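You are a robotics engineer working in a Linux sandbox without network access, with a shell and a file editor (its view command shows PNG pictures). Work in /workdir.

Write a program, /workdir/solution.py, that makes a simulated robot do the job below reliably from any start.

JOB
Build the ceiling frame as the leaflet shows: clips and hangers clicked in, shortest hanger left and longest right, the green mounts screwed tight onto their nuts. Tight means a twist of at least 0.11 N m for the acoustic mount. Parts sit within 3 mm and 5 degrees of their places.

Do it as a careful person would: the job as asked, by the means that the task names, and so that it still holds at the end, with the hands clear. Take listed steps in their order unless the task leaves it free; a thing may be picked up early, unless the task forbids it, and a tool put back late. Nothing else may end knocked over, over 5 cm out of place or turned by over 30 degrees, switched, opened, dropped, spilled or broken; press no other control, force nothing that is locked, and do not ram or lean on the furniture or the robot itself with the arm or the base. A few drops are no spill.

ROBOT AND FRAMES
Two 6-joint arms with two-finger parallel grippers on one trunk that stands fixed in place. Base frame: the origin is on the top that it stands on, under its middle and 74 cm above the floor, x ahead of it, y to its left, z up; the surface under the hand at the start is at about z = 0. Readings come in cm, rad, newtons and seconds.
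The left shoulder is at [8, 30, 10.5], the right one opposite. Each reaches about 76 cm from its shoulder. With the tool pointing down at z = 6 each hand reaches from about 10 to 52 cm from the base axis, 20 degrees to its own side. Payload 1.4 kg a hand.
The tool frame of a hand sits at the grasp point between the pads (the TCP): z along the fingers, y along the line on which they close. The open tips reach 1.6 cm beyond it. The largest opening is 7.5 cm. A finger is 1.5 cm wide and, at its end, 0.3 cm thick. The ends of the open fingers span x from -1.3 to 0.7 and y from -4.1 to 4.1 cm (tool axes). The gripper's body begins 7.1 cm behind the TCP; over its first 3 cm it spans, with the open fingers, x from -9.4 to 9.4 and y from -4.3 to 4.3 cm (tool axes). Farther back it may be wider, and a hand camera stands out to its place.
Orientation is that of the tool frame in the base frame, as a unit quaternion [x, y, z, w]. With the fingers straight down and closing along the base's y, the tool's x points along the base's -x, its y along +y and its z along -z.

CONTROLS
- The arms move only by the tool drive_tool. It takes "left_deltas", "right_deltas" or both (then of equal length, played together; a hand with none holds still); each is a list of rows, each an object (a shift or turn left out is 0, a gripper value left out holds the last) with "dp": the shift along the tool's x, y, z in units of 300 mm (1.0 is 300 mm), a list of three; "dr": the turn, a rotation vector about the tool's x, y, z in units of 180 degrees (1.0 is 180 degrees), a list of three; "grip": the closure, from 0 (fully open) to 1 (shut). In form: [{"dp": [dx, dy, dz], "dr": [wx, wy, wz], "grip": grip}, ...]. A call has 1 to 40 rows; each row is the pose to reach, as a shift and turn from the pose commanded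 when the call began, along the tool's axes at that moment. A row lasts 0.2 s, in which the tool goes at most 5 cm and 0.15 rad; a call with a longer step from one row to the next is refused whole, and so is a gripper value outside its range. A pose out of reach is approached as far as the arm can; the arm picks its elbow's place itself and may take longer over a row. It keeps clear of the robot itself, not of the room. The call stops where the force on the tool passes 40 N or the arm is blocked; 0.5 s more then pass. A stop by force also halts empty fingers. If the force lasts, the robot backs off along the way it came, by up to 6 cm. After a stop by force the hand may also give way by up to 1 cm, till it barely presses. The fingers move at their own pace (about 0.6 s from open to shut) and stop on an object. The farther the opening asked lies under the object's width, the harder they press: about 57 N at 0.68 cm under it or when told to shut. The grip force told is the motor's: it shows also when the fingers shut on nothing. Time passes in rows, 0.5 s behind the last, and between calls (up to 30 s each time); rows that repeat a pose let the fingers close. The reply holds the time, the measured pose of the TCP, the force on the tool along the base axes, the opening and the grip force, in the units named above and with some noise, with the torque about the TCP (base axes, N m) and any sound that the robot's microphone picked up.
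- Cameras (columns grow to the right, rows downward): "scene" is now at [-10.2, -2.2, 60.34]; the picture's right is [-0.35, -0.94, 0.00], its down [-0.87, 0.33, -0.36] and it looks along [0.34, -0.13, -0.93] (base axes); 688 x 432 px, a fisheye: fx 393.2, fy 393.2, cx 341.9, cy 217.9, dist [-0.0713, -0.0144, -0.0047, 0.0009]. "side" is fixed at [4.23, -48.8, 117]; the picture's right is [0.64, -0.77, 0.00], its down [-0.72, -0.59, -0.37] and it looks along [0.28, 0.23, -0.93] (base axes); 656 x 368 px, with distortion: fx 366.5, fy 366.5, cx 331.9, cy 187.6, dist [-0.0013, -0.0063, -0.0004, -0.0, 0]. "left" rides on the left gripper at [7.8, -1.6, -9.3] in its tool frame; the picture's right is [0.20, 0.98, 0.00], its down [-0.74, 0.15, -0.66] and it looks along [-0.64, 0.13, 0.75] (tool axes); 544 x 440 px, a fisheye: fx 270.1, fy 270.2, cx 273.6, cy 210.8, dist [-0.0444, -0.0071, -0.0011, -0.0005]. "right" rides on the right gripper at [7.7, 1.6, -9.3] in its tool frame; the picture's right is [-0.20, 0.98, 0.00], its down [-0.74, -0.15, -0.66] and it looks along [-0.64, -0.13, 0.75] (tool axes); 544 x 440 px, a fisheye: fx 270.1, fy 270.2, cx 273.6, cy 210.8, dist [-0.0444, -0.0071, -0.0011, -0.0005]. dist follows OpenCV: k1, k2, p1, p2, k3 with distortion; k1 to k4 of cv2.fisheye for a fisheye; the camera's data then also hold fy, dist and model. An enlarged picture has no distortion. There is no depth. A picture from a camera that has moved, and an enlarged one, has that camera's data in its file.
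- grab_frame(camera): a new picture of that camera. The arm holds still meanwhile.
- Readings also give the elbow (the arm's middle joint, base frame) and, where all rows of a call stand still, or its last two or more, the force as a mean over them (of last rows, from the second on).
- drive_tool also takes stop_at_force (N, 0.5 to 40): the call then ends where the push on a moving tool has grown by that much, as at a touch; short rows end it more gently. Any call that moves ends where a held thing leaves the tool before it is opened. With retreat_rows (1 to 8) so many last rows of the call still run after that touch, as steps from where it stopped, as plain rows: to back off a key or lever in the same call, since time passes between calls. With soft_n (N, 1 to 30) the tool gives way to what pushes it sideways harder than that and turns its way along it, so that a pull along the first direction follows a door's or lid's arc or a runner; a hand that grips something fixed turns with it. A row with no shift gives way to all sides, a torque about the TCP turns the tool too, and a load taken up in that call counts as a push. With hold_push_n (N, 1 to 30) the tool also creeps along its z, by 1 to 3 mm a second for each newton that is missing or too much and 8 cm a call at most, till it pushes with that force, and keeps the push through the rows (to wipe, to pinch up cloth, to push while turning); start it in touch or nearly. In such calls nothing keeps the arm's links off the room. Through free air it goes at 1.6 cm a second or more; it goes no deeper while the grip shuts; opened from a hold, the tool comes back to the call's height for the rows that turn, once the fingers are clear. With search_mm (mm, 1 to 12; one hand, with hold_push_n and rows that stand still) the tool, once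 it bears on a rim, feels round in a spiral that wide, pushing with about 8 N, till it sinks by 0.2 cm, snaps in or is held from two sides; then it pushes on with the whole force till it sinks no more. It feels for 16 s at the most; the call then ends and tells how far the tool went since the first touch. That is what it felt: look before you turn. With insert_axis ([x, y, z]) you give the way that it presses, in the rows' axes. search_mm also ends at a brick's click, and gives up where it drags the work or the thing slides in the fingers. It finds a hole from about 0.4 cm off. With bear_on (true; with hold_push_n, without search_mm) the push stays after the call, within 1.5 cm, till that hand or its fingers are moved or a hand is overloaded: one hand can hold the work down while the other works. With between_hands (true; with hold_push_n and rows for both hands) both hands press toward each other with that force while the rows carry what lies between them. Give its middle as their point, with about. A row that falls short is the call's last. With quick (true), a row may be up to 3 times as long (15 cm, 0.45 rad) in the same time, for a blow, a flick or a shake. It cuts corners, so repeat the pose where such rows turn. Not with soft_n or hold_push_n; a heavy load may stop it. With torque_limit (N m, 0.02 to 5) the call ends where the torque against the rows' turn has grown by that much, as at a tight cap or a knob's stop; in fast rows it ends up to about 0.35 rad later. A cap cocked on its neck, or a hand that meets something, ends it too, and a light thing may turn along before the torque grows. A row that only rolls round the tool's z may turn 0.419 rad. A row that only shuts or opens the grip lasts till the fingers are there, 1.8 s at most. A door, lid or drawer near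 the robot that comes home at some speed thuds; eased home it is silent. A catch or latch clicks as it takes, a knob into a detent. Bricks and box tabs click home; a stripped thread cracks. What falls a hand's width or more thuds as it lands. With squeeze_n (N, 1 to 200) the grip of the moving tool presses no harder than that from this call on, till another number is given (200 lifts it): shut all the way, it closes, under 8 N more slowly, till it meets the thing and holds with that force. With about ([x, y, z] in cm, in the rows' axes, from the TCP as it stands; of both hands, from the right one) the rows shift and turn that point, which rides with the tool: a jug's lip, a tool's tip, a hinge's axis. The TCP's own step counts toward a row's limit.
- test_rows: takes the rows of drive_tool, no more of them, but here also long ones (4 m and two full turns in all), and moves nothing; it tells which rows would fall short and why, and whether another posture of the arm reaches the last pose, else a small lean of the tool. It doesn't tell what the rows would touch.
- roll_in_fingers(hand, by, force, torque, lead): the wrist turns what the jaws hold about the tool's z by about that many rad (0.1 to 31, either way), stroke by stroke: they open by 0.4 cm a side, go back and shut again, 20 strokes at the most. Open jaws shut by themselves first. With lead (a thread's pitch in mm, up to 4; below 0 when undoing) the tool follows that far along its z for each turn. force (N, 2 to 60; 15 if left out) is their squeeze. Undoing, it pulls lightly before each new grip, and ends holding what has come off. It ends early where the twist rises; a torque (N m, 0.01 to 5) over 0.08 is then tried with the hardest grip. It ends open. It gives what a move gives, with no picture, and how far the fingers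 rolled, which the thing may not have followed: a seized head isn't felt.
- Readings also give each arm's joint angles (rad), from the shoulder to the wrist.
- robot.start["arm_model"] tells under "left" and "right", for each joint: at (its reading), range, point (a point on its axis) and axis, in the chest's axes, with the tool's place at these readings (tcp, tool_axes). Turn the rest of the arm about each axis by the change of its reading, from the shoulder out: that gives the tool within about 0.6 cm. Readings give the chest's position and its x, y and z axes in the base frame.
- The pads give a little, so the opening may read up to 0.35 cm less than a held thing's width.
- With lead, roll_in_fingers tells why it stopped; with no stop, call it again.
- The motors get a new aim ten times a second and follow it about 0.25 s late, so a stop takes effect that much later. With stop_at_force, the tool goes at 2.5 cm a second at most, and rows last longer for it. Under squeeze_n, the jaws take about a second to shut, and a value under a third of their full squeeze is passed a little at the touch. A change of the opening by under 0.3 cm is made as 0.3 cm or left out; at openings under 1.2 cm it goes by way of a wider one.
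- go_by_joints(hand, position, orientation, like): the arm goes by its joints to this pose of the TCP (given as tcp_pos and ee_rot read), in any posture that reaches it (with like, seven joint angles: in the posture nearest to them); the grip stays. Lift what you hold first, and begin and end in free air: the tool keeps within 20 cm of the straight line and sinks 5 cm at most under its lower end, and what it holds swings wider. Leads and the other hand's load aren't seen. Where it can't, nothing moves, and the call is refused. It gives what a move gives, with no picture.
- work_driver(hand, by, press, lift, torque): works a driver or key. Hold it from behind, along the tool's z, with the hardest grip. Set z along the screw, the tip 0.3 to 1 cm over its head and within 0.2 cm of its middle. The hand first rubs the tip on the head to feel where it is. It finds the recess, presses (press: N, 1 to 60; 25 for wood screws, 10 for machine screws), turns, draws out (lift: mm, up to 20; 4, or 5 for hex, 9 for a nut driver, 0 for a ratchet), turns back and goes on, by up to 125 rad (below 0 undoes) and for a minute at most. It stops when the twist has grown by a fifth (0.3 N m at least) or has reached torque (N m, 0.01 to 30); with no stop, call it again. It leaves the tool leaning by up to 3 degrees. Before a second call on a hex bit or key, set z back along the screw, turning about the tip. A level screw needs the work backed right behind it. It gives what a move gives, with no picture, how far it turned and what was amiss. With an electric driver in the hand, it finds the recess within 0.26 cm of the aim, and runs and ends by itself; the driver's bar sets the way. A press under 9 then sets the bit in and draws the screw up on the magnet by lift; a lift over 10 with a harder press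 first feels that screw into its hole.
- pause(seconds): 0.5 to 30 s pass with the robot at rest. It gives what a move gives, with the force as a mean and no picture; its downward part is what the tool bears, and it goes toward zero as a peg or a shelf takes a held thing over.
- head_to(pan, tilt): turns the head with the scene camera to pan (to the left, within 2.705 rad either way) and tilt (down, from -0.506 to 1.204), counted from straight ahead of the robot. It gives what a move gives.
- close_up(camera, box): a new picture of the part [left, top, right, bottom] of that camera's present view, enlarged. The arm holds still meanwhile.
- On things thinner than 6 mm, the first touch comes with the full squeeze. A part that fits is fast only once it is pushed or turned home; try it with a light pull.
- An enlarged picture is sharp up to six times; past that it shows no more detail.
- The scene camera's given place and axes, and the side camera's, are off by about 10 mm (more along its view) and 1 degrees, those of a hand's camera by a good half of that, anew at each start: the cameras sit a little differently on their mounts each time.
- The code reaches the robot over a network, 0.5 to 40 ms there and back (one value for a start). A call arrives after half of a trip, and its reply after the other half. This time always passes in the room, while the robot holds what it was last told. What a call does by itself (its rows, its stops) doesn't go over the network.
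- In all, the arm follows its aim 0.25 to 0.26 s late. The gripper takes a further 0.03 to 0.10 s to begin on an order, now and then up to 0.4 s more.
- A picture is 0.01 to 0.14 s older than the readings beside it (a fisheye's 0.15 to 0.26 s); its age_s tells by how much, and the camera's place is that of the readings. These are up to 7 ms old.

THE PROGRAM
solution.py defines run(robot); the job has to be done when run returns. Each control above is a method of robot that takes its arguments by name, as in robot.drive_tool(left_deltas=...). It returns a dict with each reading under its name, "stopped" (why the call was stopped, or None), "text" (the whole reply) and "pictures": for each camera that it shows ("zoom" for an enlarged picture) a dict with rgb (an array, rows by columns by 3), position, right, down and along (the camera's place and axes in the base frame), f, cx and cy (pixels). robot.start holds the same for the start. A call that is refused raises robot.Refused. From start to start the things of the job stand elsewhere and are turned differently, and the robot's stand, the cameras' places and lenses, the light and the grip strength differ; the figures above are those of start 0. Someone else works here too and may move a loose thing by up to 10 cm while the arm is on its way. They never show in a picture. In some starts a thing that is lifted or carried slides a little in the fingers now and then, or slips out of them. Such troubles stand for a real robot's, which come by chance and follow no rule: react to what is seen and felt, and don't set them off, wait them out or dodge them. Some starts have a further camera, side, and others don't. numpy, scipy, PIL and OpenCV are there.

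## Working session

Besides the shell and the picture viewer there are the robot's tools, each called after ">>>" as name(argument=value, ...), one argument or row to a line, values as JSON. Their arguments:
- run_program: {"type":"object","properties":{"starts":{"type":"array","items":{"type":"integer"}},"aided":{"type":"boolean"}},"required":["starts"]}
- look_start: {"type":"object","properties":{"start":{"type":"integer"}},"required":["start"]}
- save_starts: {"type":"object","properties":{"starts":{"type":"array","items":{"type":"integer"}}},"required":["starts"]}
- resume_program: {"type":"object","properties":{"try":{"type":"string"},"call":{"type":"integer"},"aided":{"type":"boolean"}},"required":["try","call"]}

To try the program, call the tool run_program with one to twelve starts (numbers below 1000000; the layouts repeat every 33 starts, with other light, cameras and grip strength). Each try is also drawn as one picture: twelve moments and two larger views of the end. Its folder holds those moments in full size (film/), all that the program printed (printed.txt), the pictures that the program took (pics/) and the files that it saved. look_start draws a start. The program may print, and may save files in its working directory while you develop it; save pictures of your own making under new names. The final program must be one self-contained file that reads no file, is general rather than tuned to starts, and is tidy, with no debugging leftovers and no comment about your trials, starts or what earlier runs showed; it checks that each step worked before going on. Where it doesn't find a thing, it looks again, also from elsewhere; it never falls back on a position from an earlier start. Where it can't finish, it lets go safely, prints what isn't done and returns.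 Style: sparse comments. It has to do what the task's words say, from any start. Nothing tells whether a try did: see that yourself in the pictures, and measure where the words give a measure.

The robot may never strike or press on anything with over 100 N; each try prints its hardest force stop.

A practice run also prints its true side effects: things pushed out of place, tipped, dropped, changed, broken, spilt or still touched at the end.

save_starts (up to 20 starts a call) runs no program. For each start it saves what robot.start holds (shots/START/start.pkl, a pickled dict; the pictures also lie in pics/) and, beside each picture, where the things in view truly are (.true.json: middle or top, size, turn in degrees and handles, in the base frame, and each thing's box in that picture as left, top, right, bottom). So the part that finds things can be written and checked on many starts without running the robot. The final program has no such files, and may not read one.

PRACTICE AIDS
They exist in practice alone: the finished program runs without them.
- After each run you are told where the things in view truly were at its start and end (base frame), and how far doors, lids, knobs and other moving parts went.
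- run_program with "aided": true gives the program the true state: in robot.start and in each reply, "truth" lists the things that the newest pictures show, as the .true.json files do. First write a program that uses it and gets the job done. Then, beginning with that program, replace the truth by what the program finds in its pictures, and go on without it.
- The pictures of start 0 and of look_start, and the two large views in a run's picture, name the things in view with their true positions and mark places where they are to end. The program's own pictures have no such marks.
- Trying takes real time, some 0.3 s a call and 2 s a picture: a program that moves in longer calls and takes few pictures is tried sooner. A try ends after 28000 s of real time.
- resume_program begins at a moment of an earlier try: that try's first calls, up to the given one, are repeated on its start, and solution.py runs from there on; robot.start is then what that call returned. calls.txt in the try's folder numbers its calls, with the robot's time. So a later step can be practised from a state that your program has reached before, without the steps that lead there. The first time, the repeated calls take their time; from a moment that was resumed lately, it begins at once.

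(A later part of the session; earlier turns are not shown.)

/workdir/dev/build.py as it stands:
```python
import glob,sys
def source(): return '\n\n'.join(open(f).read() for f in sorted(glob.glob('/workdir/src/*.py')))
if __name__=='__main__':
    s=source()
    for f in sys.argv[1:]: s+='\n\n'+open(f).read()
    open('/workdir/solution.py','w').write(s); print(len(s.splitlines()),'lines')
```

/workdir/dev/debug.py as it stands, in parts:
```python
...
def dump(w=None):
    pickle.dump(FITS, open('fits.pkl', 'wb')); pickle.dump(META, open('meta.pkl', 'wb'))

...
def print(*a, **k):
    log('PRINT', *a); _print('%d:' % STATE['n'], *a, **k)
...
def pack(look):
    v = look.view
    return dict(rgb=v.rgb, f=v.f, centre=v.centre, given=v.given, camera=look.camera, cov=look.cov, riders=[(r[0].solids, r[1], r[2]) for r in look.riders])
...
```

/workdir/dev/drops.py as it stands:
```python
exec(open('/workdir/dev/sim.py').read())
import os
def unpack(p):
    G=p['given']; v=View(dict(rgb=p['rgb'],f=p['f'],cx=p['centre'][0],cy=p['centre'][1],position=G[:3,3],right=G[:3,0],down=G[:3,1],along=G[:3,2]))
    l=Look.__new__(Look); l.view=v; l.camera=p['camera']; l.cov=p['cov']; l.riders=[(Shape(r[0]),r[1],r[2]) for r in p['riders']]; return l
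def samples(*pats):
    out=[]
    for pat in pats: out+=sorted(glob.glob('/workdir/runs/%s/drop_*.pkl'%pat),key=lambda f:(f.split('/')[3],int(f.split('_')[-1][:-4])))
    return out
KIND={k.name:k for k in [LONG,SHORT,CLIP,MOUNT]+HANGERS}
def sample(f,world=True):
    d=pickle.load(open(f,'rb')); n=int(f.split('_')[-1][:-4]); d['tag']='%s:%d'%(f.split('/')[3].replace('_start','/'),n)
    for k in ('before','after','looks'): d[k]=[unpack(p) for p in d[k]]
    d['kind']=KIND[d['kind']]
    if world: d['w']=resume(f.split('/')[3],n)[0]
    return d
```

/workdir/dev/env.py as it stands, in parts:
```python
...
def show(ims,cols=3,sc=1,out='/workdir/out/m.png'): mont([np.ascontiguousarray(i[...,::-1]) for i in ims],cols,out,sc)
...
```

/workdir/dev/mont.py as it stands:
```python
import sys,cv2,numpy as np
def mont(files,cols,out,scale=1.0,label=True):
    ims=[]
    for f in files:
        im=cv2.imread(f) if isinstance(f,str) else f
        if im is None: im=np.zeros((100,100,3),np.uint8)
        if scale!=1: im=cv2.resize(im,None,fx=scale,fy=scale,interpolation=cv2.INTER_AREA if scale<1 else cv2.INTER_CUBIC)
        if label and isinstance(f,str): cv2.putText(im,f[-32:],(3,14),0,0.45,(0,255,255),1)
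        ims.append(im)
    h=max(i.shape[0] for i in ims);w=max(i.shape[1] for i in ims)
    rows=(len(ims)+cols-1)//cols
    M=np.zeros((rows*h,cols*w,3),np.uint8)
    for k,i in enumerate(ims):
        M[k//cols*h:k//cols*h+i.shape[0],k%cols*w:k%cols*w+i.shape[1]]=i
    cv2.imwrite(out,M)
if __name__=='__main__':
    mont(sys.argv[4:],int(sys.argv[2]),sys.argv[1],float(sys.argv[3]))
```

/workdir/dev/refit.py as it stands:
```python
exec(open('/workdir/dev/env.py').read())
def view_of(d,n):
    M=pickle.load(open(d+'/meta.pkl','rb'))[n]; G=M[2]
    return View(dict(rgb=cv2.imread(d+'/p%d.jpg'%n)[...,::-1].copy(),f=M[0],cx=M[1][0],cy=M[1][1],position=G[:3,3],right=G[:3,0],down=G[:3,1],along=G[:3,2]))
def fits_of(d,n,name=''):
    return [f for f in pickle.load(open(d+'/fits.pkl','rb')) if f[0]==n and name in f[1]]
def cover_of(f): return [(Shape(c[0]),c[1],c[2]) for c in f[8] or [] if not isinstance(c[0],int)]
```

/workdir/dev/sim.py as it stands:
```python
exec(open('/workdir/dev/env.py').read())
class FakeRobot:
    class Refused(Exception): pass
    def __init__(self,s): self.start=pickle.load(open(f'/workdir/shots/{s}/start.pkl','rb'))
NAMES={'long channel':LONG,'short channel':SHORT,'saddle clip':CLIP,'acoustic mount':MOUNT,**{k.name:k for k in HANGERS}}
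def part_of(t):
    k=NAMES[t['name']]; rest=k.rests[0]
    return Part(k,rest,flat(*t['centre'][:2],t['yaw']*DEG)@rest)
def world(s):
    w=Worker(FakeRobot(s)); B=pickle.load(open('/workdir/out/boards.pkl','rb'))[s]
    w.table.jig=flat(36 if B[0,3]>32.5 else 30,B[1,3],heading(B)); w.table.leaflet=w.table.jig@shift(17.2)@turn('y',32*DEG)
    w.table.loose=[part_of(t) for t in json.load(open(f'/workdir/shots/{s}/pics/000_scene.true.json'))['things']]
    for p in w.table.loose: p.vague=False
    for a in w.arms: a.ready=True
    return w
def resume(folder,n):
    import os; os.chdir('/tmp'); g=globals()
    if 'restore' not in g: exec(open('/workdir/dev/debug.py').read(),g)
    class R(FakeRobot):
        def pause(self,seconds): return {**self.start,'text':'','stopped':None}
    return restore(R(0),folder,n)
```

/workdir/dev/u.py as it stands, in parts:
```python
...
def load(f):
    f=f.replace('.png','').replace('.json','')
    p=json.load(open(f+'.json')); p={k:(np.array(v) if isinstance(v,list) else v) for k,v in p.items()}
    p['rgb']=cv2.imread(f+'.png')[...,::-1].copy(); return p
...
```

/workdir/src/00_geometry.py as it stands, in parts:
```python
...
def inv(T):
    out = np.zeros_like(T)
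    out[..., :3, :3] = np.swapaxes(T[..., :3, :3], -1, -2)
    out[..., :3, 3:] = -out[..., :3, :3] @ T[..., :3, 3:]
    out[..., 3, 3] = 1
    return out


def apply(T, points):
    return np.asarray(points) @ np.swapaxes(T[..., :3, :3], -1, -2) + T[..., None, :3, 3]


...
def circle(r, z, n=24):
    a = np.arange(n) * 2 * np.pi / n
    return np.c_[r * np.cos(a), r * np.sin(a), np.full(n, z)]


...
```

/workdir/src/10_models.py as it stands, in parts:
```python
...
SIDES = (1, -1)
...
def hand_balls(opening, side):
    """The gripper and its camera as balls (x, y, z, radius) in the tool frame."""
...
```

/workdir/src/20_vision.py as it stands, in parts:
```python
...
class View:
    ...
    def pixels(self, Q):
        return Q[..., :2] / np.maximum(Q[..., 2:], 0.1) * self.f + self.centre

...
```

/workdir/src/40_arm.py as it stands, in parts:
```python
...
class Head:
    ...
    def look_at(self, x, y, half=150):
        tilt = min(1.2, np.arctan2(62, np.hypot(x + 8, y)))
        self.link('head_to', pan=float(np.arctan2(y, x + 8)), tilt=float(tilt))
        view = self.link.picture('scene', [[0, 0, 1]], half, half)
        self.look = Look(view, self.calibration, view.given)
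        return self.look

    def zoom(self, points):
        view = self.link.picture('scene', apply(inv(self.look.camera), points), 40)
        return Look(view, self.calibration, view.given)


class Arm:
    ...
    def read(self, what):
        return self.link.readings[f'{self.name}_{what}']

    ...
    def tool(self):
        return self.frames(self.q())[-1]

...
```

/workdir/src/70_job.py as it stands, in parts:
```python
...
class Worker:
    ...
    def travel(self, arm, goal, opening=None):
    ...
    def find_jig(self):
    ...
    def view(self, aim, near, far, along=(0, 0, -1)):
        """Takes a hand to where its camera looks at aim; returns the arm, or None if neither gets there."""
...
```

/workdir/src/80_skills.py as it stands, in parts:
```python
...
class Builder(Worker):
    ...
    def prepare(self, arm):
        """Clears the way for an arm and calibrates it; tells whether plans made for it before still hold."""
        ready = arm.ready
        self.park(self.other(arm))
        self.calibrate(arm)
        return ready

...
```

```bash
cd /workdir && ls runs/045_start27 | grep -v "^p[0-9]\|^cp_\|^drop_" ; ls runs/045_start27/film; ls exp dev; python3 - <<'E'
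import cv2,numpy as np
a=cv2.imread('/workdir/start0/pics/000_scene.png'); b=cv2.imread('/workdir/start0/pics/000_side.png'); print(a.shape,b.shape)
E
```

```text
calls.txt
film
film.png
fits.pkl
log.txt
meta.pkl
pics
printed.txt
solution.py
00_0s.png
01_49s.png
02_119s.png
03_194s.png
04_345s.png
05_553s.png
06_846s.png
07_1040s.png
08_1283s.png
09_1589s.png
10_2080s.png
11_2474s.png
dev:
bench.py
build.py
cad.py
cad_board.py
cad_board2.py
cad_clip2.py
cad_f.py
cad_f2.py
cad_f3.py
cad_parts.py
cal1.py
cal2.py
cal3.py
cmp.py
debug.py
drops.py
ed.py
env.py
fits.py
geo0.py
gone.sh
leaf.py
lg.sh
mon.sh
mont.py
rect_f.py
refit.py
sim.py
t_chg.py
t_diff.py
t_exam.py
t_fall.py
t_looks.py
t_obj.py
t_plan.py
t_seam.py
t_snatch.py
t_spot.py
t_survey.py
t_truth.py
t_why.py
u.py

exp:
base0.py
collect1.py
drop.py
gather.py
ik.py
t1.py
t10.py
t11.py
t12.py
t13.py
t2.py
t3.py
t4.py
t5.py
t6.py
t7.py
t8.py
t9.py
v1.py
which.py
(432, 688, 3) (368, 656, 3)
```

```bash
cd /workdir && cat dev/env.py; cat > /tmp/t.py <<'E'
exec(open('/workdir/dev/drops.py').read()); exec(open('/workdir/dev/refit.py').read().split('\n',1)[1])
import cv2
ims=[]
for f in ('10_2080s','09_1589s','07_1040s','06_846s'):
    a=cv2.imread('/workdir/runs/045_start27/film/%s.png'%f); _=print(a.shape); ims.append(a)
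cv2.imwrite('/tmp/a.png',np.vstack([np.hstack(ims[:2]),np.hstack(ims[2:])]))
E
python3 /tmp/t.py
```

```text
import sys,json,glob,pickle,time; sys.path.insert(0,'/workdir/dev')
for _f in sorted(glob.glob('/workdir/src/*.py')): exec(compile(open(_f).read(),_f,'exec'))
from u import load,pin,save
from mont import mont
np.set_printoptions(precision=2,suppress=True,linewidth=170)
def draw(view,shape,T,cover=(),im=None,sc=1,col=(0,255,0),step=3):
    if im is None: im=cv2.resize(view.rgb,None,fx=sc,fy=sc,interpolation=cv2.INTER_CUBIC)
    _,uv,_=view.outline(shape,T,cover,step)
    for u in (uv+.5)*sc-.5: im[int(round(u[1])),int(round(u[0]))]=col
    return im
def show(ims,cols=3,sc=1,out='/workdir/out/m.png'): mont([np.ascontiguousarray(i[...,::-1]) for i in ims],cols,out,sc)
def deg(x): return np.r_[x[:3],x[3:]/DEG]
(400, 640, 3)
(400, 640, 3)
(400, 640, 3)
(400, 640, 3)
```

View /tmp/a.png

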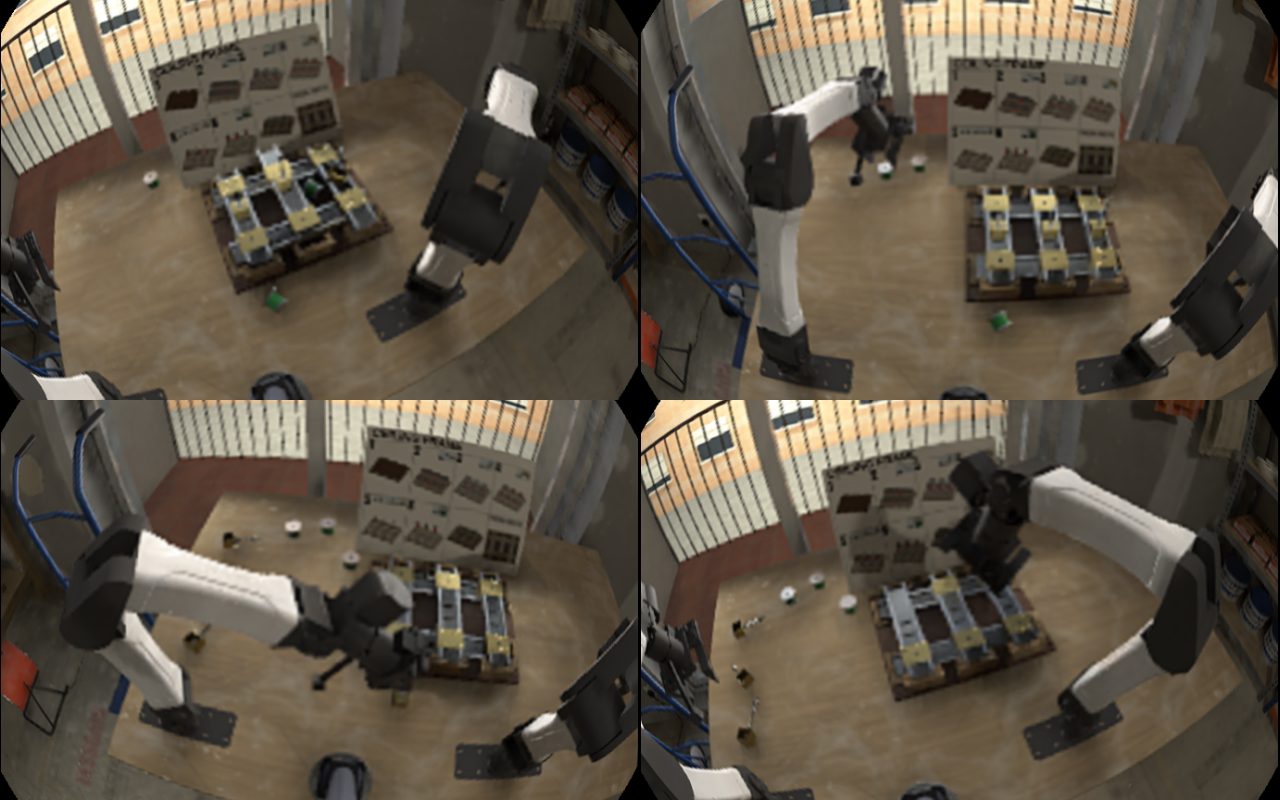

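```bash
cd /workdir && ls -d runs/0[34]* | wc -l; for d in runs/03[5-9]* runs/04*; do [ -f $d/log.txt ] || continue; awk -v F=$(basename $d) '/HOP/{k=$4" "$5} /> (pick|put_down|fit|screw_down)/{a=$4} /left the tool/{printf "%s:%s %s (%s) | ", F, $1, k, a}' $d/log.txt; done | sed 's/ left / /g; s/ right / /g' | fold -w 200; echo; ls -d runs/03[5-9]* runs/04* | wc -l
```

```text
61
038_start1:327 short channel (pick) | 038_start1:342 short channel (pick) | 038_start41:340 long channel (fit) | 042_start49:373 clip (pick) | 042_start49:557 clip (fit) | 042_start55:318 clip (fit) |
 042_start55:337 clip (pick) | 042_start55:917 mount (pick) | 042_start55:1132 mount (fit) | 042_start74:662 short hanger (put_down) | 042_start74:758 medium hanger (put_down) | 042_start79:591 short 
hanger (pick) | 045_start27:353 short channel (fit) | 045_start27:776 medium hanger (put_down) | 045_start30:863 medium hanger (put_down) | 045_start30:1402 mount (put_down) | 045_start33:817 medium h
anger (pick) | 045_start45:263 short channel (fit) | 045_start45:692 clip (pick) | 045_start45:886 medium hanger (pick) | 045_start77:708 short hanger (put_down) | 045_start77:815 medium hanger (put_d
own) | 045_start77:1496 mount (put_down) | 
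53
```

```bash
cd /workdir && cat > exp/hand.py <<'E'
def _run(robot):
    w = Builder(robot); w.find_jig(); arm = w.arms[1]; w.prepare(arm); out = []
    for q in ([0.5, 0.3, 1.5, 0.0, 0, 0], [0.5, 0.3, 1.5, 0.0, 0, 1.57], [0.5, 0.3, 1.5, 0.0, 1.4, 0], [0.5, 0.3, 1.5, 0.0, 1.4, 1.57], [0.5, 0.3, 1.5, 0.0, 1.4, -1.57], [0.5, 0.3, 1.5, 0.0, 1.4, 2.0]):
        q = np.array(q); q[1] = 0.0; q[2] = 1.7
        w.travel(arm, q, 4.0)
        T = arm.tool(); w.head.look_at(*T[:2, 3] * 1.5)
        look = w.head.zoom(apply(T, list(itertools.product((-10, 10), (-6, 6), (2, -15)))))
        out.append((pack(look), T, arm.read('grip_width')))
    pickle.dump(out, open('hand.pkl', 'wb'))
E
python3 dev/build.py dev/debug.py exp/hand.py
```

```text
2282 lines
```

>>> run_program(
  starts=[0],
)

```text
start 0: the program ran to its end; ended at 67 s after 42 calls; force stops 0; side effects: none; picture: runs/046_start0/film.png
truly, at the start (base frame, cm): long channel middle [33.3, -37.6, 0.9], turned 177.0 degrees; long channel middle [24.8, -46.5, 0.9], turned -3.0 degrees; short channel middle [30.0, 5.6, 0.9], turned -5.0 degrees; short channel middle [33.1, 14.6, 0.9], turned -3.0 degrees; short channel middle [25.9, 25.4, 0.9], turned -2.0 degrees; saddle clip middle [15.7, -60.3, 1.6], turned -174.0 degrees; saddle clip middle [24.7, -71.5, 1.6], turned -103.0 degrees; saddle clip middle [30.1, -55.8, 1.6], turned -113.0 degrees; saddle clip middle [32.9, -70.3, 1.6], turned 54.0 degrees; saddle clip middle [51.2, -61.1, 1.6], turned 5.0 degrees; saddle clip middle [55.6, -70.0, 1.6], turned -142.0 degrees; short hanger middle [33.0, 35.4, 1.3], turned 150.0 degrees; medium hanger middle [51.3, 27.1, 1.3], turned 9.0 degrees; long hanger middle [20.1, 35.8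, 1.0], turned 151.0 degrees; acoustic mount middle [55.7, 8.6, 1.5], turned -62.0 degrees; acoustic mount middle [48.6, 10.0, 1.5], turned -17.0 degrees
truly, at the end (base frame, cm): long channel middle [33.3, -37.6, 0.9], turned 177.0 degrees; long channel middle [24.8, -46.5, 0.9], turned -3.0 degrees; short channel middle [30.0, 5.6, 0.9], turned -5.0 degrees; short channel middle [33.1, 14.6, 0.9], turned -3.0 degrees; short channel middle [25.9, 25.4, 0.9], turned -2.0 degrees; saddle clip middle [15.7, -60.3, 1.6], turned -174.0 degrees; saddle clip middle [24.7, -71.5, 1.6], turned -103.0 degrees; saddle clip middle [30.1, -55.8, 1.6], turned -113.0 degrees; saddle clip middle [32.9, -70.3, 1.6], turned 54.0 degrees; saddle clip middle [51.2, -61.1, 1.6], turned 5.0 degrees; saddle clip middle [55.6, -70.0, 1.6], turned -142.0 degrees; short hanger middle [33.0, 35.4, 1.3], turned 150.0 degrees; medium hanger middle [51.3, 27.1, 1.3], turned 9.0 degrees; long hanger middle [20.1, 35.8, 1.0], turned 151.0 degrees; acoustic mount middle [55.7, 8.6, 1.5], turned -62.0 degrees; acoustic mount middle [48.6, 10.0, 1.5], turned -17.0 degrees
real 57 s, cpu 6 s
```

```bash
cd /workdir && cat > dev/t_hand.py <<'E'
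exec(open('/workdir/dev/drops.py').read())
ims=[]
for p,T,wd in pickle.load(open('/workdir/runs/046_start0/hand.pkl','rb')):
    l=unpack(p); im=(255*(l.view.rgb/255.)**.55).astype('u1'); B=hand_balls(wd,-1); Q=apply(inv(l.camera)@T,B[:,:3])
    for u,q,r in zip(l.view.pixels(Q),Q,B[:,3]): cv2.circle(im,tuple(int(x) for x in u),int(r*l.view.f/q[2]),(0,255,0),1)
    print((inv(T)@l.camera)[:3,3], im.shape)
    ims.append(cv2.resize(im,(520,520),interpolation=cv2.INTER_AREA))
show(ims,3)
E
python3 dev/t_hand.py
```

```text
[-32.63  32.45 -53.62] (688, 688, 3)
[ 27.69  28.86 -53.63] (688, 688, 3)
[-33.66 -33.05 -52.76] (688, 688, 3)
[-37.96  28.71 -52.56] (688, 688, 3)
[ 29.   -29.55 -52.28] (688, 688, 3)
[-22.32  40.23 -52.65] (688, 688, 3)
```

View /workdir/out/m.png

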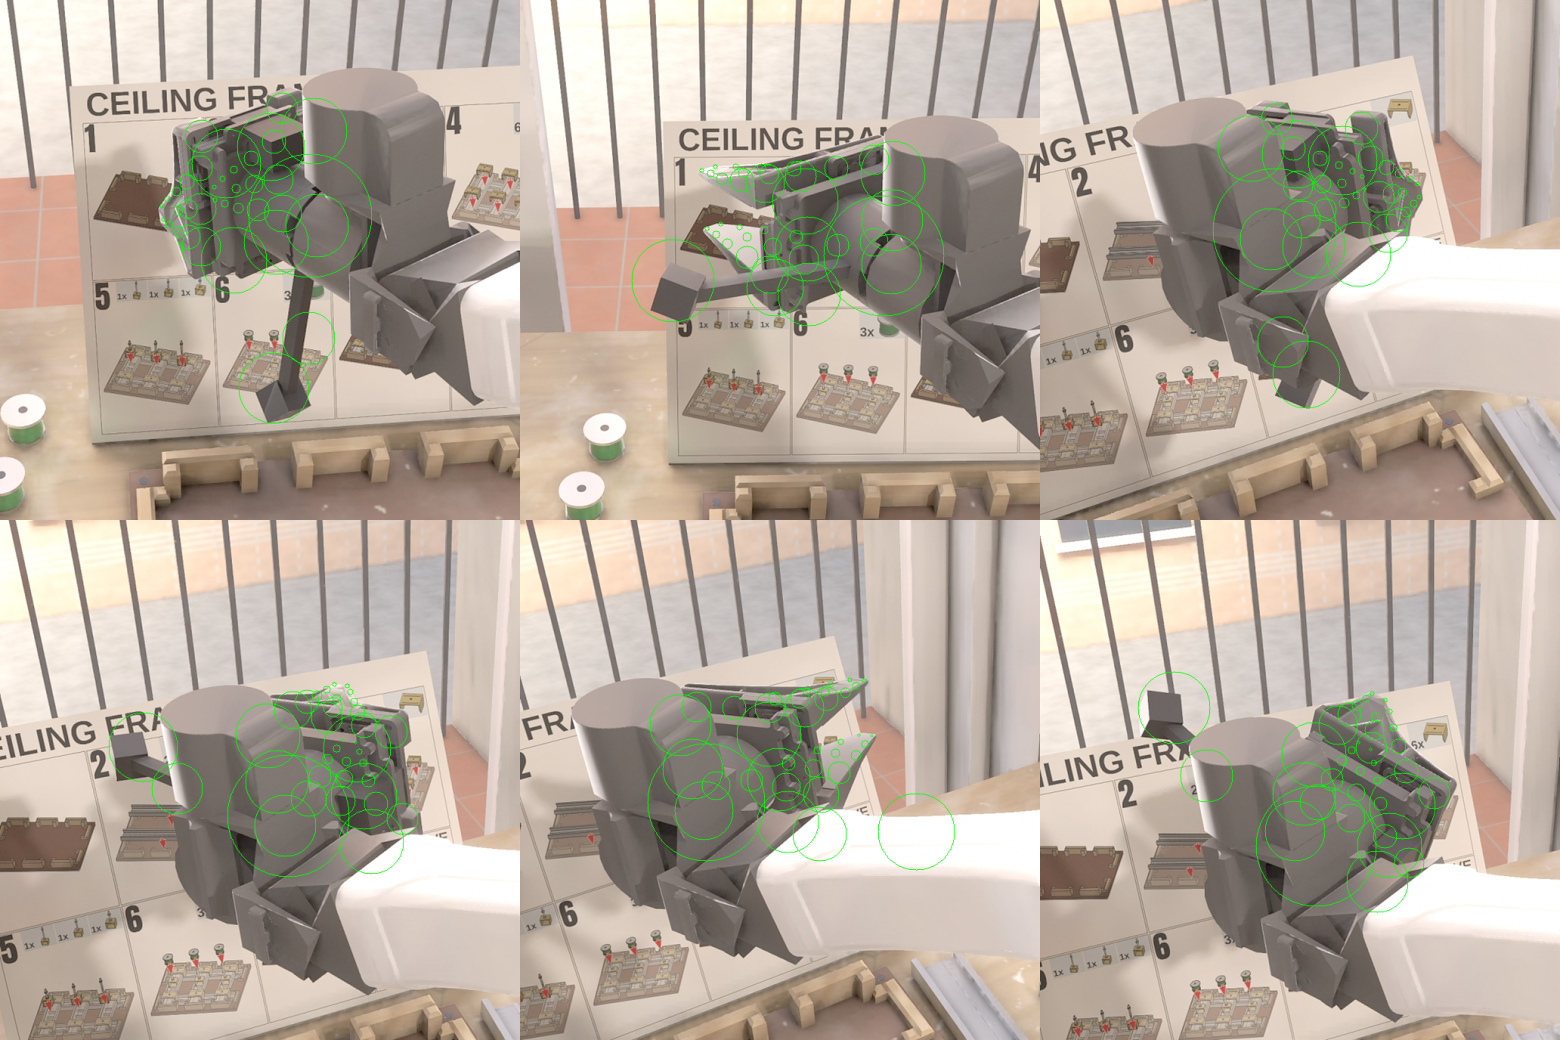

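```bash
cd /workdir && python3 - <<'E'
s=open('exp/hand.py').read()
a=s.index('    for q in'); b=s.index('        w.travel')
s=s[:a]+"    for roll in (0, 0.6, 1.2, 1.9, -0.5, -1.1):\n        q = np.array([-0.15, 0.1, 1.8, 0, -1.45, roll])\n"+s[b:]
s=s.replace("w.head.look_at(*T[:2, 3] * 1.5)","w.head.look_at(*T[:2, 3] * 1.4 + (5, -8))")
open('exp/hand.py','w').write(s)
E
python3 dev/build.py dev/debug.py exp/hand.py
```

```text
2282 lines
```

>>> run_program(
  starts=[0],
)

```text
start 0: the program ran to its end; ended at 55 s after 43 calls; force stops 0; side effects: none; picture: runs/047_start0/film.png
truly, at the start (base frame, cm): long channel middle [33.3, -37.6, 0.9], turned 177.0 degrees; long channel middle [24.8, -46.5, 0.9], turned -3.0 degrees; short channel middle [30.0, 5.6, 0.9], turned -5.0 degrees; short channel middle [33.1, 14.6, 0.9], turned -3.0 degrees; short channel middle [25.9, 25.4, 0.9], turned -2.0 degrees; saddle clip middle [15.7, -60.3, 1.6], turned -174.0 degrees; saddle clip middle [24.7, -71.5, 1.6], turned -103.0 degrees; saddle clip middle [30.1, -55.8, 1.6], turned -113.0 degrees; saddle clip middle [32.9, -70.3, 1.6], turned 54.0 degrees; saddle clip middle [51.2, -61.1, 1.6], turned 5.0 degrees; saddle clip middle [55.6, -70.0, 1.6], turned -142.0 degrees; short hanger middle [33.0, 35.4, 1.3], turned 150.0 degrees; medium hanger middle [51.3, 27.1, 1.3], turned 9.0 degrees; long hanger middle [20.1, 35.8, 1.0], turned 151.0 degrees; acoustic mount middle [55.7, 8.6, 1.5], turned -62.0 degrees; acoustic mount middle [48.6, 10.0, 1.5], turned -17.0 degrees
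truly, at the end (base frame, cm): long channel middle [33.3, -37.6, 0.9], turned 177.0 degrees; long channel middle [24.8, -46.5, 0.9], turned -3.0 degrees; short channel middle [30.0, 5.6, 0.9], turned -5.0 degrees; short channel middle [33.1, 14.6, 0.9], turned -3.0 degrees; short channel middle [25.9, 25.4, 0.9], turned -2.0 degrees; saddle clip middle [15.7, -60.3, 1.6], turned -174.0 degrees; saddle clip middle [24.7, -71.5, 1.6], turned -103.0 degrees; saddle clip middle [30.1, -55.8, 1.6], turned -113.0 degrees; saddle clip middle [32.9, -70.3, 1.6], turned 54.0 degrees; saddle clip middle [51.2, -61.1, 1.6], turned 5.0 degrees; saddle clip middle [55.6, -70.0, 1.6], turned -142.0 degrees; short hanger middle [33.0, 35.4, 1.3], turned 150.0 degrees; medium hanger middle [51.3, 27.1, 1.3], turned 9.0 degrees; long hanger middle [20.1, 35.8, 1.0], turned 151.0 degrees; acoustic mount middle [55.7, 8.6, 1.5], turned -62.0 degrees; acoustic mount middle [48.6, 10.0, 1.5], turned -17.0 degrees
real 55 s, cpu 7 s
```

```bash
cd /workdir && sed -i 's/046_start0/047_start0/' dev/t_hand.py && python3 dev/t_hand.py
```

```text
[-23.99  66.43  -0.64] (688, 688, 3)
[17.67 65.86 -0.57] (688, 688, 3)
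[50.86 42.1  -0.76] (688, 688, 3)
[64.87 -3.7  -0.75] (688, 688, 3)
[-53.46  49.17  -0.66] (688, 688, 3)
[-72.59  13.52  -0.61] (688, 688, 3)
```

View /workdir/out/m.png

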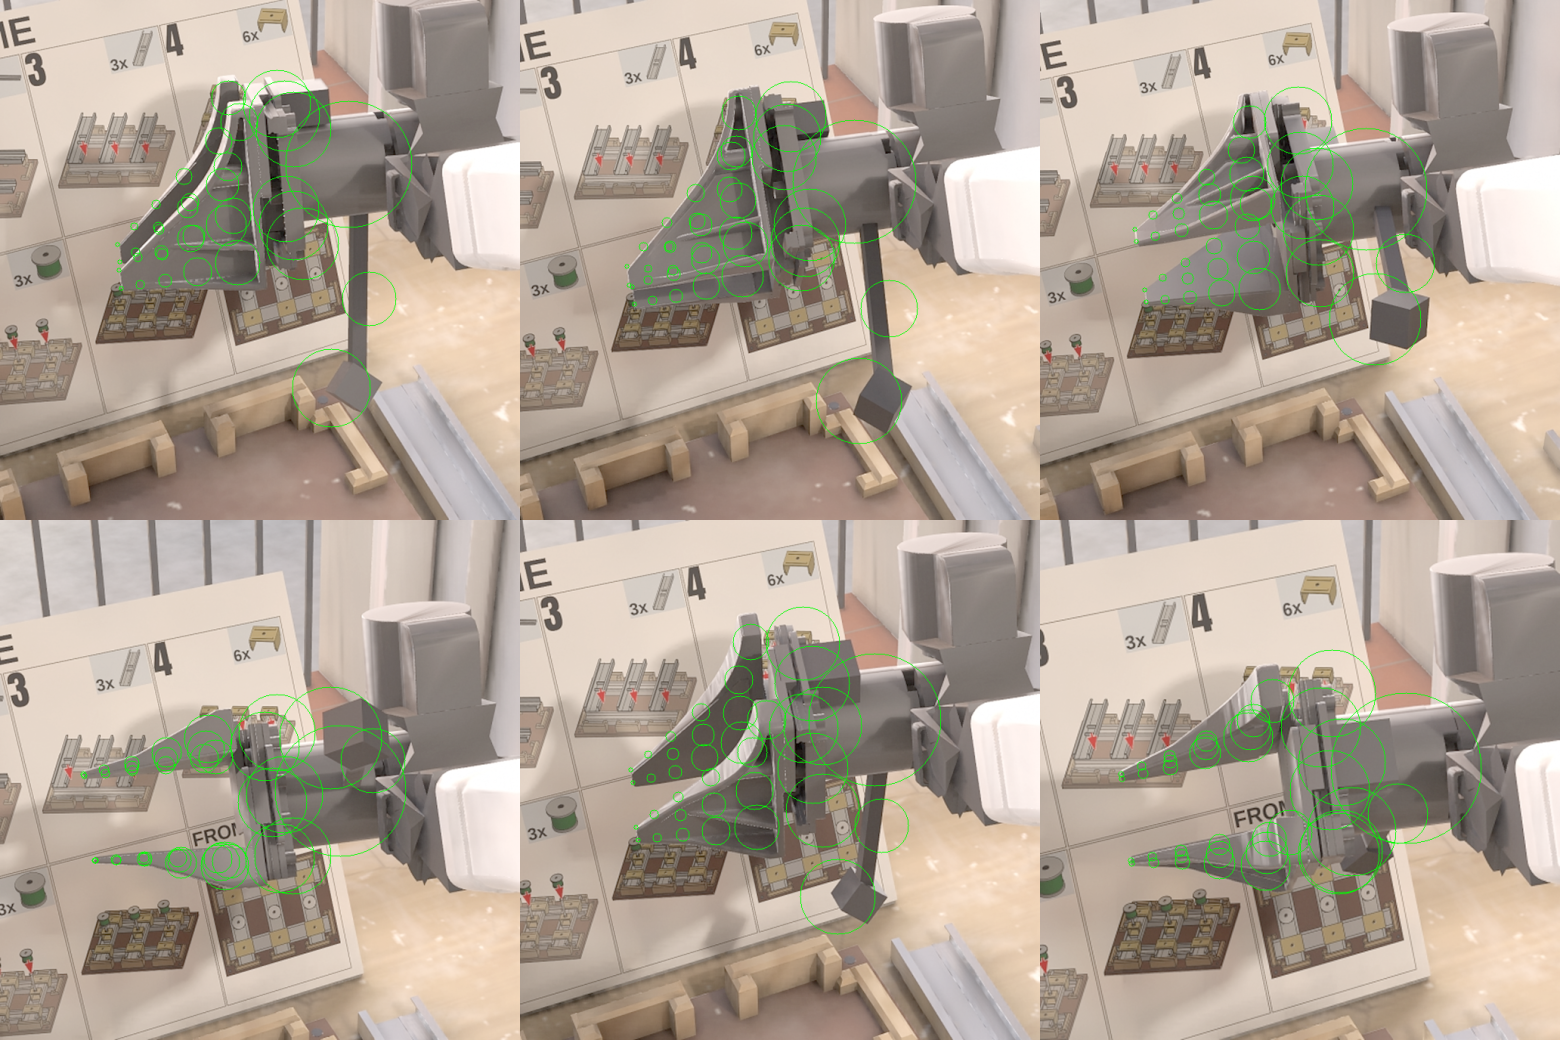

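```bash
cd /workdir && cp -r src /tmp/src_bak6 && cat dev/t_plan.py dev/t_snatch.py dev/ed.py; nproc
```

```text
exec(open('/workdir/dev/sim.py').read())
def own(arm,T): return off_body(arm,arm.solve(T))
for s in map(int,sys.argv[1:]):
    w=world(s); t=w.table; t0=time.time(); out=[]; turns=[]
    for a in w.arms: a.q=lambda a=a:w.tucked(a)
    while t.undone():
        kind,place=t.undone()[0]
        cands=[p for p in t.loose if p.kind is kind]
        if not cands: break
        h=next_hop(t,w.arms,cands,w.random)
        if not h:
            p=cands[0]; out.append('FAIL(%s %s)'%(kind.name,p.middle()[:2].round())); t.fit_in(p,place); p.fast=True; continue
        seq=''; part=h.part
        for _ in range(6):
            T=h.pose@h.grasp.pose; o=own(h.arm,h.part.pose@h.grasp.pose)
            seq+='%s%d'%(h.arm.name[0].upper(),np.arccos(-T[2,2])/DEG+.5)+'r'*h.grasp.rough+'o'*(h.grasp.price>0 and not h.grasp.rough)+('!%.1f'%o)*bool(o<2.5)
            a=h.arm; a.q=lambda a=a:w.tucked(a); P=h.part.pose@h.grasp.pose; ob=t.obstacles(arm=w.other(a))
            op=opening_for(a,[P,P@shift(z=-1),P@BACK],h.grasp.width,t.obstacles([part]))
            if not route(a,a.solve(P@BACK),ob,op,w.random): seq+='[noway]'
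            e=min(a.solve(P)[2],a.solve(T)[2]); seq+=('(e%.2f)'%e)*bool(e<.6)
            a.q=lambda a=a,P=P:a.solve(shift(z=4)@P); a.held=part; part.in_hand=inv(h.grasp.pose); ob=t.obstacles(arm=w.other(a))
            if not route(a,a.solve(shift(z=2)@T@shift(z=-1) if h.place is None else shift(z=kind.entry+1.5)@T),ob,h.grasp.width,w.random): seq+='[nocarry]'
            a.held=part.in_hand=None; a.q=lambda a=a:w.tucked(a)
            if h.place is not None: break
            h.part.rest,h.part.pose=h.rest,h.pose; h=next_hop(t,w.arms,[h.part],w.random)
            if h is None: break
        if h is None or h.place is None: out.append('LOST '+kind.name+seq); t.fit_in(part,place); part.fast=True; continue
        if len(seq)>3: out.append(kind.name[0]+kind.name.split()[-1][0]+':'+seq)
        t.fit_in(h.part,h.place); part.fast=True
    for k,place in STEPS[-1]:
        for p in [p for p in t.fitted if p.kind is MOUNT]: t.fitted.remove(p)
        for _,o in STEPS[-1]:
            if o is not place: p=Part(MOUNT,None,t.jig@o); t.fitted.append(p)
        turns.append(max(6*len(turning_range(a,t.jig@place,t.obstacles())) for a in w.arms))
    print(s,int(t.jig[1,3]),' '.join(out),turns,'%.0fs'%(time.time()-t0),flush=True)
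exec(open('/workdir/dev/sim.py').read())
rng=np.random.default_rng(0)
def built(s,upto):
    w=world(s); t=w.table
    for kind,place in [x for st in STEPS for x in st][:upto]:
        p=next((p for p in t.loose if p.kind is kind),None)
        if p is None: p=Part(kind,None,np.eye(4)); t.loose.append(p)
        t.fit_in(p,place); p.fast=True
    t.loose=[]; return w
def surface(kind):
    sh=kind.shape; return np.vstack([sh.starts+(sh.ends-sh.starts)*f for f in (0,.25,.5,.75)])
def settle(w,kind,xy,rest):
    P=surface(kind)
    for _ in range(300):
        pose=flat(*xy(),rng.uniform(0,6.3))@shift(z=1.21)@rest
        if w.table.frame.distance(apply(pose,P)).min()>0: return w.table.jig@pose
for kind,upto in ((MOUNT,14),(MOUNT,16),(CLIP,10)):
  for ri,rest in enumerate(kind.all_rests):
    res=[]
    for s in (0,3,7,16,22,25,9,12):
        w=built(s,upto); sy=rng.choice((-1,1))
        pose=settle(w,kind,lambda:(rng.uniform(-3.5,3.5),sy*rng.uniform(3.5,7)),rest)
        if pose is None: continue
        part=Part(kind,None,pose); part.vague=False; w.table.loose=[part]
        t=time.time(); h=snatch(w.table,w.arms,part,rng); t=time.time()-t
        h0=plan(w.table,w.arms,part,rng,2,4)
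        if h:
            T=pose@h.grasp.pose; room=clearance(h.arm,h.arm.solve(T),w.table.obstacles([part]),h.grasp.width+1.1)
        res.append(('P' if h0 else '-')+('%.1f/%.1f'%(h.cost,room) if h else 'none')+'(%.0f)'%(inv(w.table.jig)@pose)[0,3])
    print(kind.name,upto,ri,' '.join(res),'t %.1f'%t)
def sub(f,a,b):
    import glob
    f=glob.glob('/workdir/src/%s*.py'%f)[0]
    s=open(f).read(); assert s.count(a)==1,(f,a,s.count(a)); open(f,'w').write(s.replace(a,b))
2
```

```bash
cd /workdir && python3 dev/t_snatch.py > /tmp/snatch_old.txt 2>&1 &
cd /workdir && sleep 3 && python3 - <<'E'
import sys; sys.path.insert(0,'dev'); from ed import sub
sub('10','''              (-0.6, -5, 1.25), (-3.2, -5, 1.0), (-5.9, -5, 0.8), (-8.3, -5.8, 1.0)]
    return np.array([(x, s * (opening / 2 + r), z, r) for x, z, r in finger for s in SIDES]
                    + [(x, y, -8.6, 2.0) for x in (-1.2, -7.6) for y in (-3.2, 0, 3.2)]
                    + [(-4.4, 0, -12, 3.6), (3.5, -0.8 * side, -12.5, 1.6), (8.4, -1.7 * side, -9.8, 2.3)])''',
'''              (-0.5, -4.4, 1.15), (-2.8, -4.3, 1.05), (-5, -4.3, 1.0)] + [(x, -6, 1.45) for x in (-0.6, -3.1, -5.6, -8.1)]
    return np.array([(x, s * (opening / 2 + r), z, r) for x, z, r in finger for s in SIDES]
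                    + [(x, y, -8.6, 2.0) for x in (-4.4, -1.2, -7.6) for y in (-3.2, 0, 3.2)]
                    + [(-4.4, 0, -12, 3.6), (3.5, -0.8 * side, -12.5, 1.6), (8.4, -1.7 * side, -9.8, 2.3)])''')
sub('60','[[0, 1, 2, 3, -11, -10, -1, -9, -7, -6, -4]]','[[0, 1, 2, 3, -14, -13, -9, -7, -6, -4, -1]]')
E
timeout 560 python3 dev/t_plan.py $(seq 0 16) 2>&1 | cut -c1-200; cat /tmp/snatch_old.txt
```

```text
0 -16 sc:L0R0 cc:R42(e0.44) sh:L52R12 mh:L18R52R12 lh:L0rL60R12 mm:L32R16 [168, 150, 150] 14s
1 12 cc:R0L6 cc:R24L6 cc:R24L6 sh:L52L6 mh:L24rL52L12 lh:L4L60L24 mm:L24L16 [246, 150, 138] 12s
2 0 cc:R24L12 sh:L2L52L12 mh:L0rL52R18 lh:L60R18 [216, 132, 132] 10s
3 -11 cc:R24R24 sh:L2L52R18 mh:L18L52R12 lh:L68R12 mm:L16R16 mm:L0R16 [150, 150, 150] 15s
4 -16 sc:L0R8 cc:R36R12 sh:L16rL52R12 mh:L24rL52R12 lh:L8rL60R12 mm:L32R16 mm:L40R16 [168, 156, 150] 17s
5 24 cc:R0L0 cc:R0L6 cc:R12L6 cc:R12L6 sh:L42R52L6 mh:L40rR52L12 lh:L20R60L12 mm:L49rL16 [246, 180, 150] 22s
6 -17 sc:L0R0 sc:L8R8 sh:L68R12 mh:L52R12 lh:L0rL60R12 mm:L32R16 mm:L32R16 [168, 162, 150] 16s
7 4 cc:R0L6 cc:R24L18 sh:L8rL52L6 mh:L52L18 lh:L0rL60R18 [240, 150, 132] 13s
8 23 cc:R0L6 cc:R0L6 cc:R6L6 cc:R12L6 cc:L24!0.8 sh:L40rR52L6 mh:L48rR52L12 lh:L60L12 [246, 180, 138] 21s
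9 -16 sc:L0R8 sh:L2L52R12 mh:L18R52R12 lh:L68R12 mm:L24R16 [168, 150, 150] 13s
10 -15 sc:L8oR8 cc:R30R12 sh:L68R12 mh:L2R52R12 lh:L60!2.1R12 mm:L16R16 [168, 150, 150] 12s
11 -1 cc:R18!2.1 cc:R12R30 sh:L52L6 mh:L8rL52R12 lh:L68R12 mm:L24L16 [246, 150, 150] 12s
12 23 lc:R16L0 cc:R6L6 cc:R6L6 cc:R12L6 sh:L26R52L6 mh:L32rR52L12 lh:L60L12 [246, 186, 138] 16s
13 -27 sc:R8!2.3 cc:R36(e0.56) sh:L52R6 mh:L52R12 lh:L60R12 mm:R32R16 mm:L48(e0.48)R16 [246, 186, 150] 11s
14 -8 sc:L16!1.9 sh:L68L12 mh:L52R12 lh:L0rL60R12 mm:L0R16 [162, 138, 144] 12s
15 -16 lc:R40R0 sc:L0R0 sh:L52R12 mh:L16rL52R12 lh:L0rL60R12 mm:L8R16 mm:L40R16 [156, 162, 150] 15s
16 23 cc:R0L6 cc:R6L6 cc:R6L6 cc:L12L6 cc:R42L6 sh:L32rL52L6 mh:L26R52L12 lh:L60L12 [246, 186, 138] 19s
```

```bash
cd /workdir && (timeout 560 python3 dev/t_plan.py $(seq 17 32) 2>&1 | grep -c "FAIL\|LOST\|no[wc]" ) ; cat /tmp/snatch_old.txt; timeout 280 python3 -u dev/t_snatch.py
```

```text
0
mount 14 0 P0.5/0.5(2) P-0.3/0.6(-2) P0.4/0.4(-2) P1.3/0.3(-2) P-0.0/0.9(-0) -1.0/0.6(-3) P0.4/0.4(0) P2.1/0.1(1) t 1.7
mount 14 1 --0.0/0.9(1) -0.6/0.5(0) -0.9/0.5(-1) -1.3/0.5(1) -0.7/0.5(3) -0.7/0.3(3) -0.7/0.4(3) -0.1/0.8(1) t 1.7
mount 14 2 -1.4/0.2(3) -0.6/0.3(-3) -2.1/0.2(-2) -1.7/0.3(-1) -1.2/0.3(-0) -1.8/0.1(-1) -1.3/0.3(4) -2.9/0.1(-1) t 2.5
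mount 16 0 -11.4/-0.1(1) -6.3/0.0(-1) -11.4/-0.1(1) -3.2/0.1(2) -5.9/0.0(2) -3.4/0.1(1) -5.6/0.0(2) -10.4/-0.1(2) t 1.8
mount 16 1 -2.3/0.2(3) -26.7/-0.2(-0) -2.9/0.2(-0) -none(0) -3.7/0.1(0) -5.2/0.1(0) -23.2/-0.2(-2) -33.2/0.0(-1) t 1.8
mount 16 2 -19.8/-0.1(-1) -4.6/0.0(-3) -2.2/0.3(-3) -6.0/0.0(-0) -12.3/-0.1(0) -4.5/0.1(-0) -none(1) -6.1/-0.0(3) t 2.6
clip 10 0 P0.4/0.7(2) -0.8/0.5(-0) -1.6/0.2(2) -0.5/0.4(1) P-0.6/1.2(1) P-0.2/0.6(0) -0.6/0.5(1) -4.3/0.0(-0) t 2.7
clip 10 1 --0.2/0.6(-0) -2.9/0.3(-1) -3.3/0.3(1) -1.4/0.2(-1) -5.9/0.0(2) -2.2/0.2(-1) -0.6/0.3(-1) -0.3/0.3(-1) t 2.8
clip 10 2 -2.5/0.4(1) -1.5/0.2(1) P-0.6/1.0(-1) -3.2/0.2(-1) P-0.3/0.8(0) P-0.3/0.6(-2) -3.3/0.2(0) -2.7/0.2(2) t 1.8
clip 10 3 P-0.2/0.9(1) P-0.9/1.9(2) P-0.2/0.8(-4) P-0.5/0.8(-3) P-0.6/1.2(-0) P-0.5/0.8(-2) P-0.4/0.8(1) P-0.5/1.1(0) t 1.5
mount 14 0 P0.5/0.5(2) P-0.3/0.6(-2) P0.4/0.4(-2) -1.6/0.5(-2) P-0.0/0.9(-0) -1.0/0.6(-3) P0.4/0.4(0) P2.1/0.1(1) t 2.2
mount 14 1 --0.0/0.9(1) -0.6/0.5(0) -1.0/0.6(-1) -1.4/0.4(1) -0.7/0.5(3) -1.0/0.6(3) -1.3/0.2(3) -0.1/0.8(1) t 1.6
mount 14 2 -1.4/0.2(3) -0.6/0.3(-3) -2.6/0.2(-2) -1.7/0.3(-1) -2.2/0.3(-0) -2.1/0.1(-1) -1.3/0.3(4) -3.0/0.1(-1) t 2.4
mount 16 0 -11.4/-0.1(1) -none(-1) -11.4/-0.1(1) -3.2/0.1(2) -33.7/-0.2(2) -3.4/0.2(1) -6.9/-0.1(2) -25.4/-0.2(2) t 1.7
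mount 16 1 -3.5/0.0(3) -26.7/-0.2(-0) -2.9/0.2(-0) -none(0) -9.2/-0.1(0) -5.2/0.1(0) -23.2/-0.2(-2) -none(-1) t 1.8
mount 16 2 -none(-1) -8.3/-0.1(-3) -3.7/0.1(-3) -35.0/-0.1(-0) -29.7/-0.1(0) -none(-0) -none(1) -7.7/-0.1(3) t 2.6
clip 10 0 P0.4/0.7(2) -0.8/0.5(-0) -1.6/0.2(2) -0.5/0.4(1) P-0.6/1.2(1) P-0.2/0.6(0) -0.6/0.5(1) -4.3/0.0(-0) t 2.5
```

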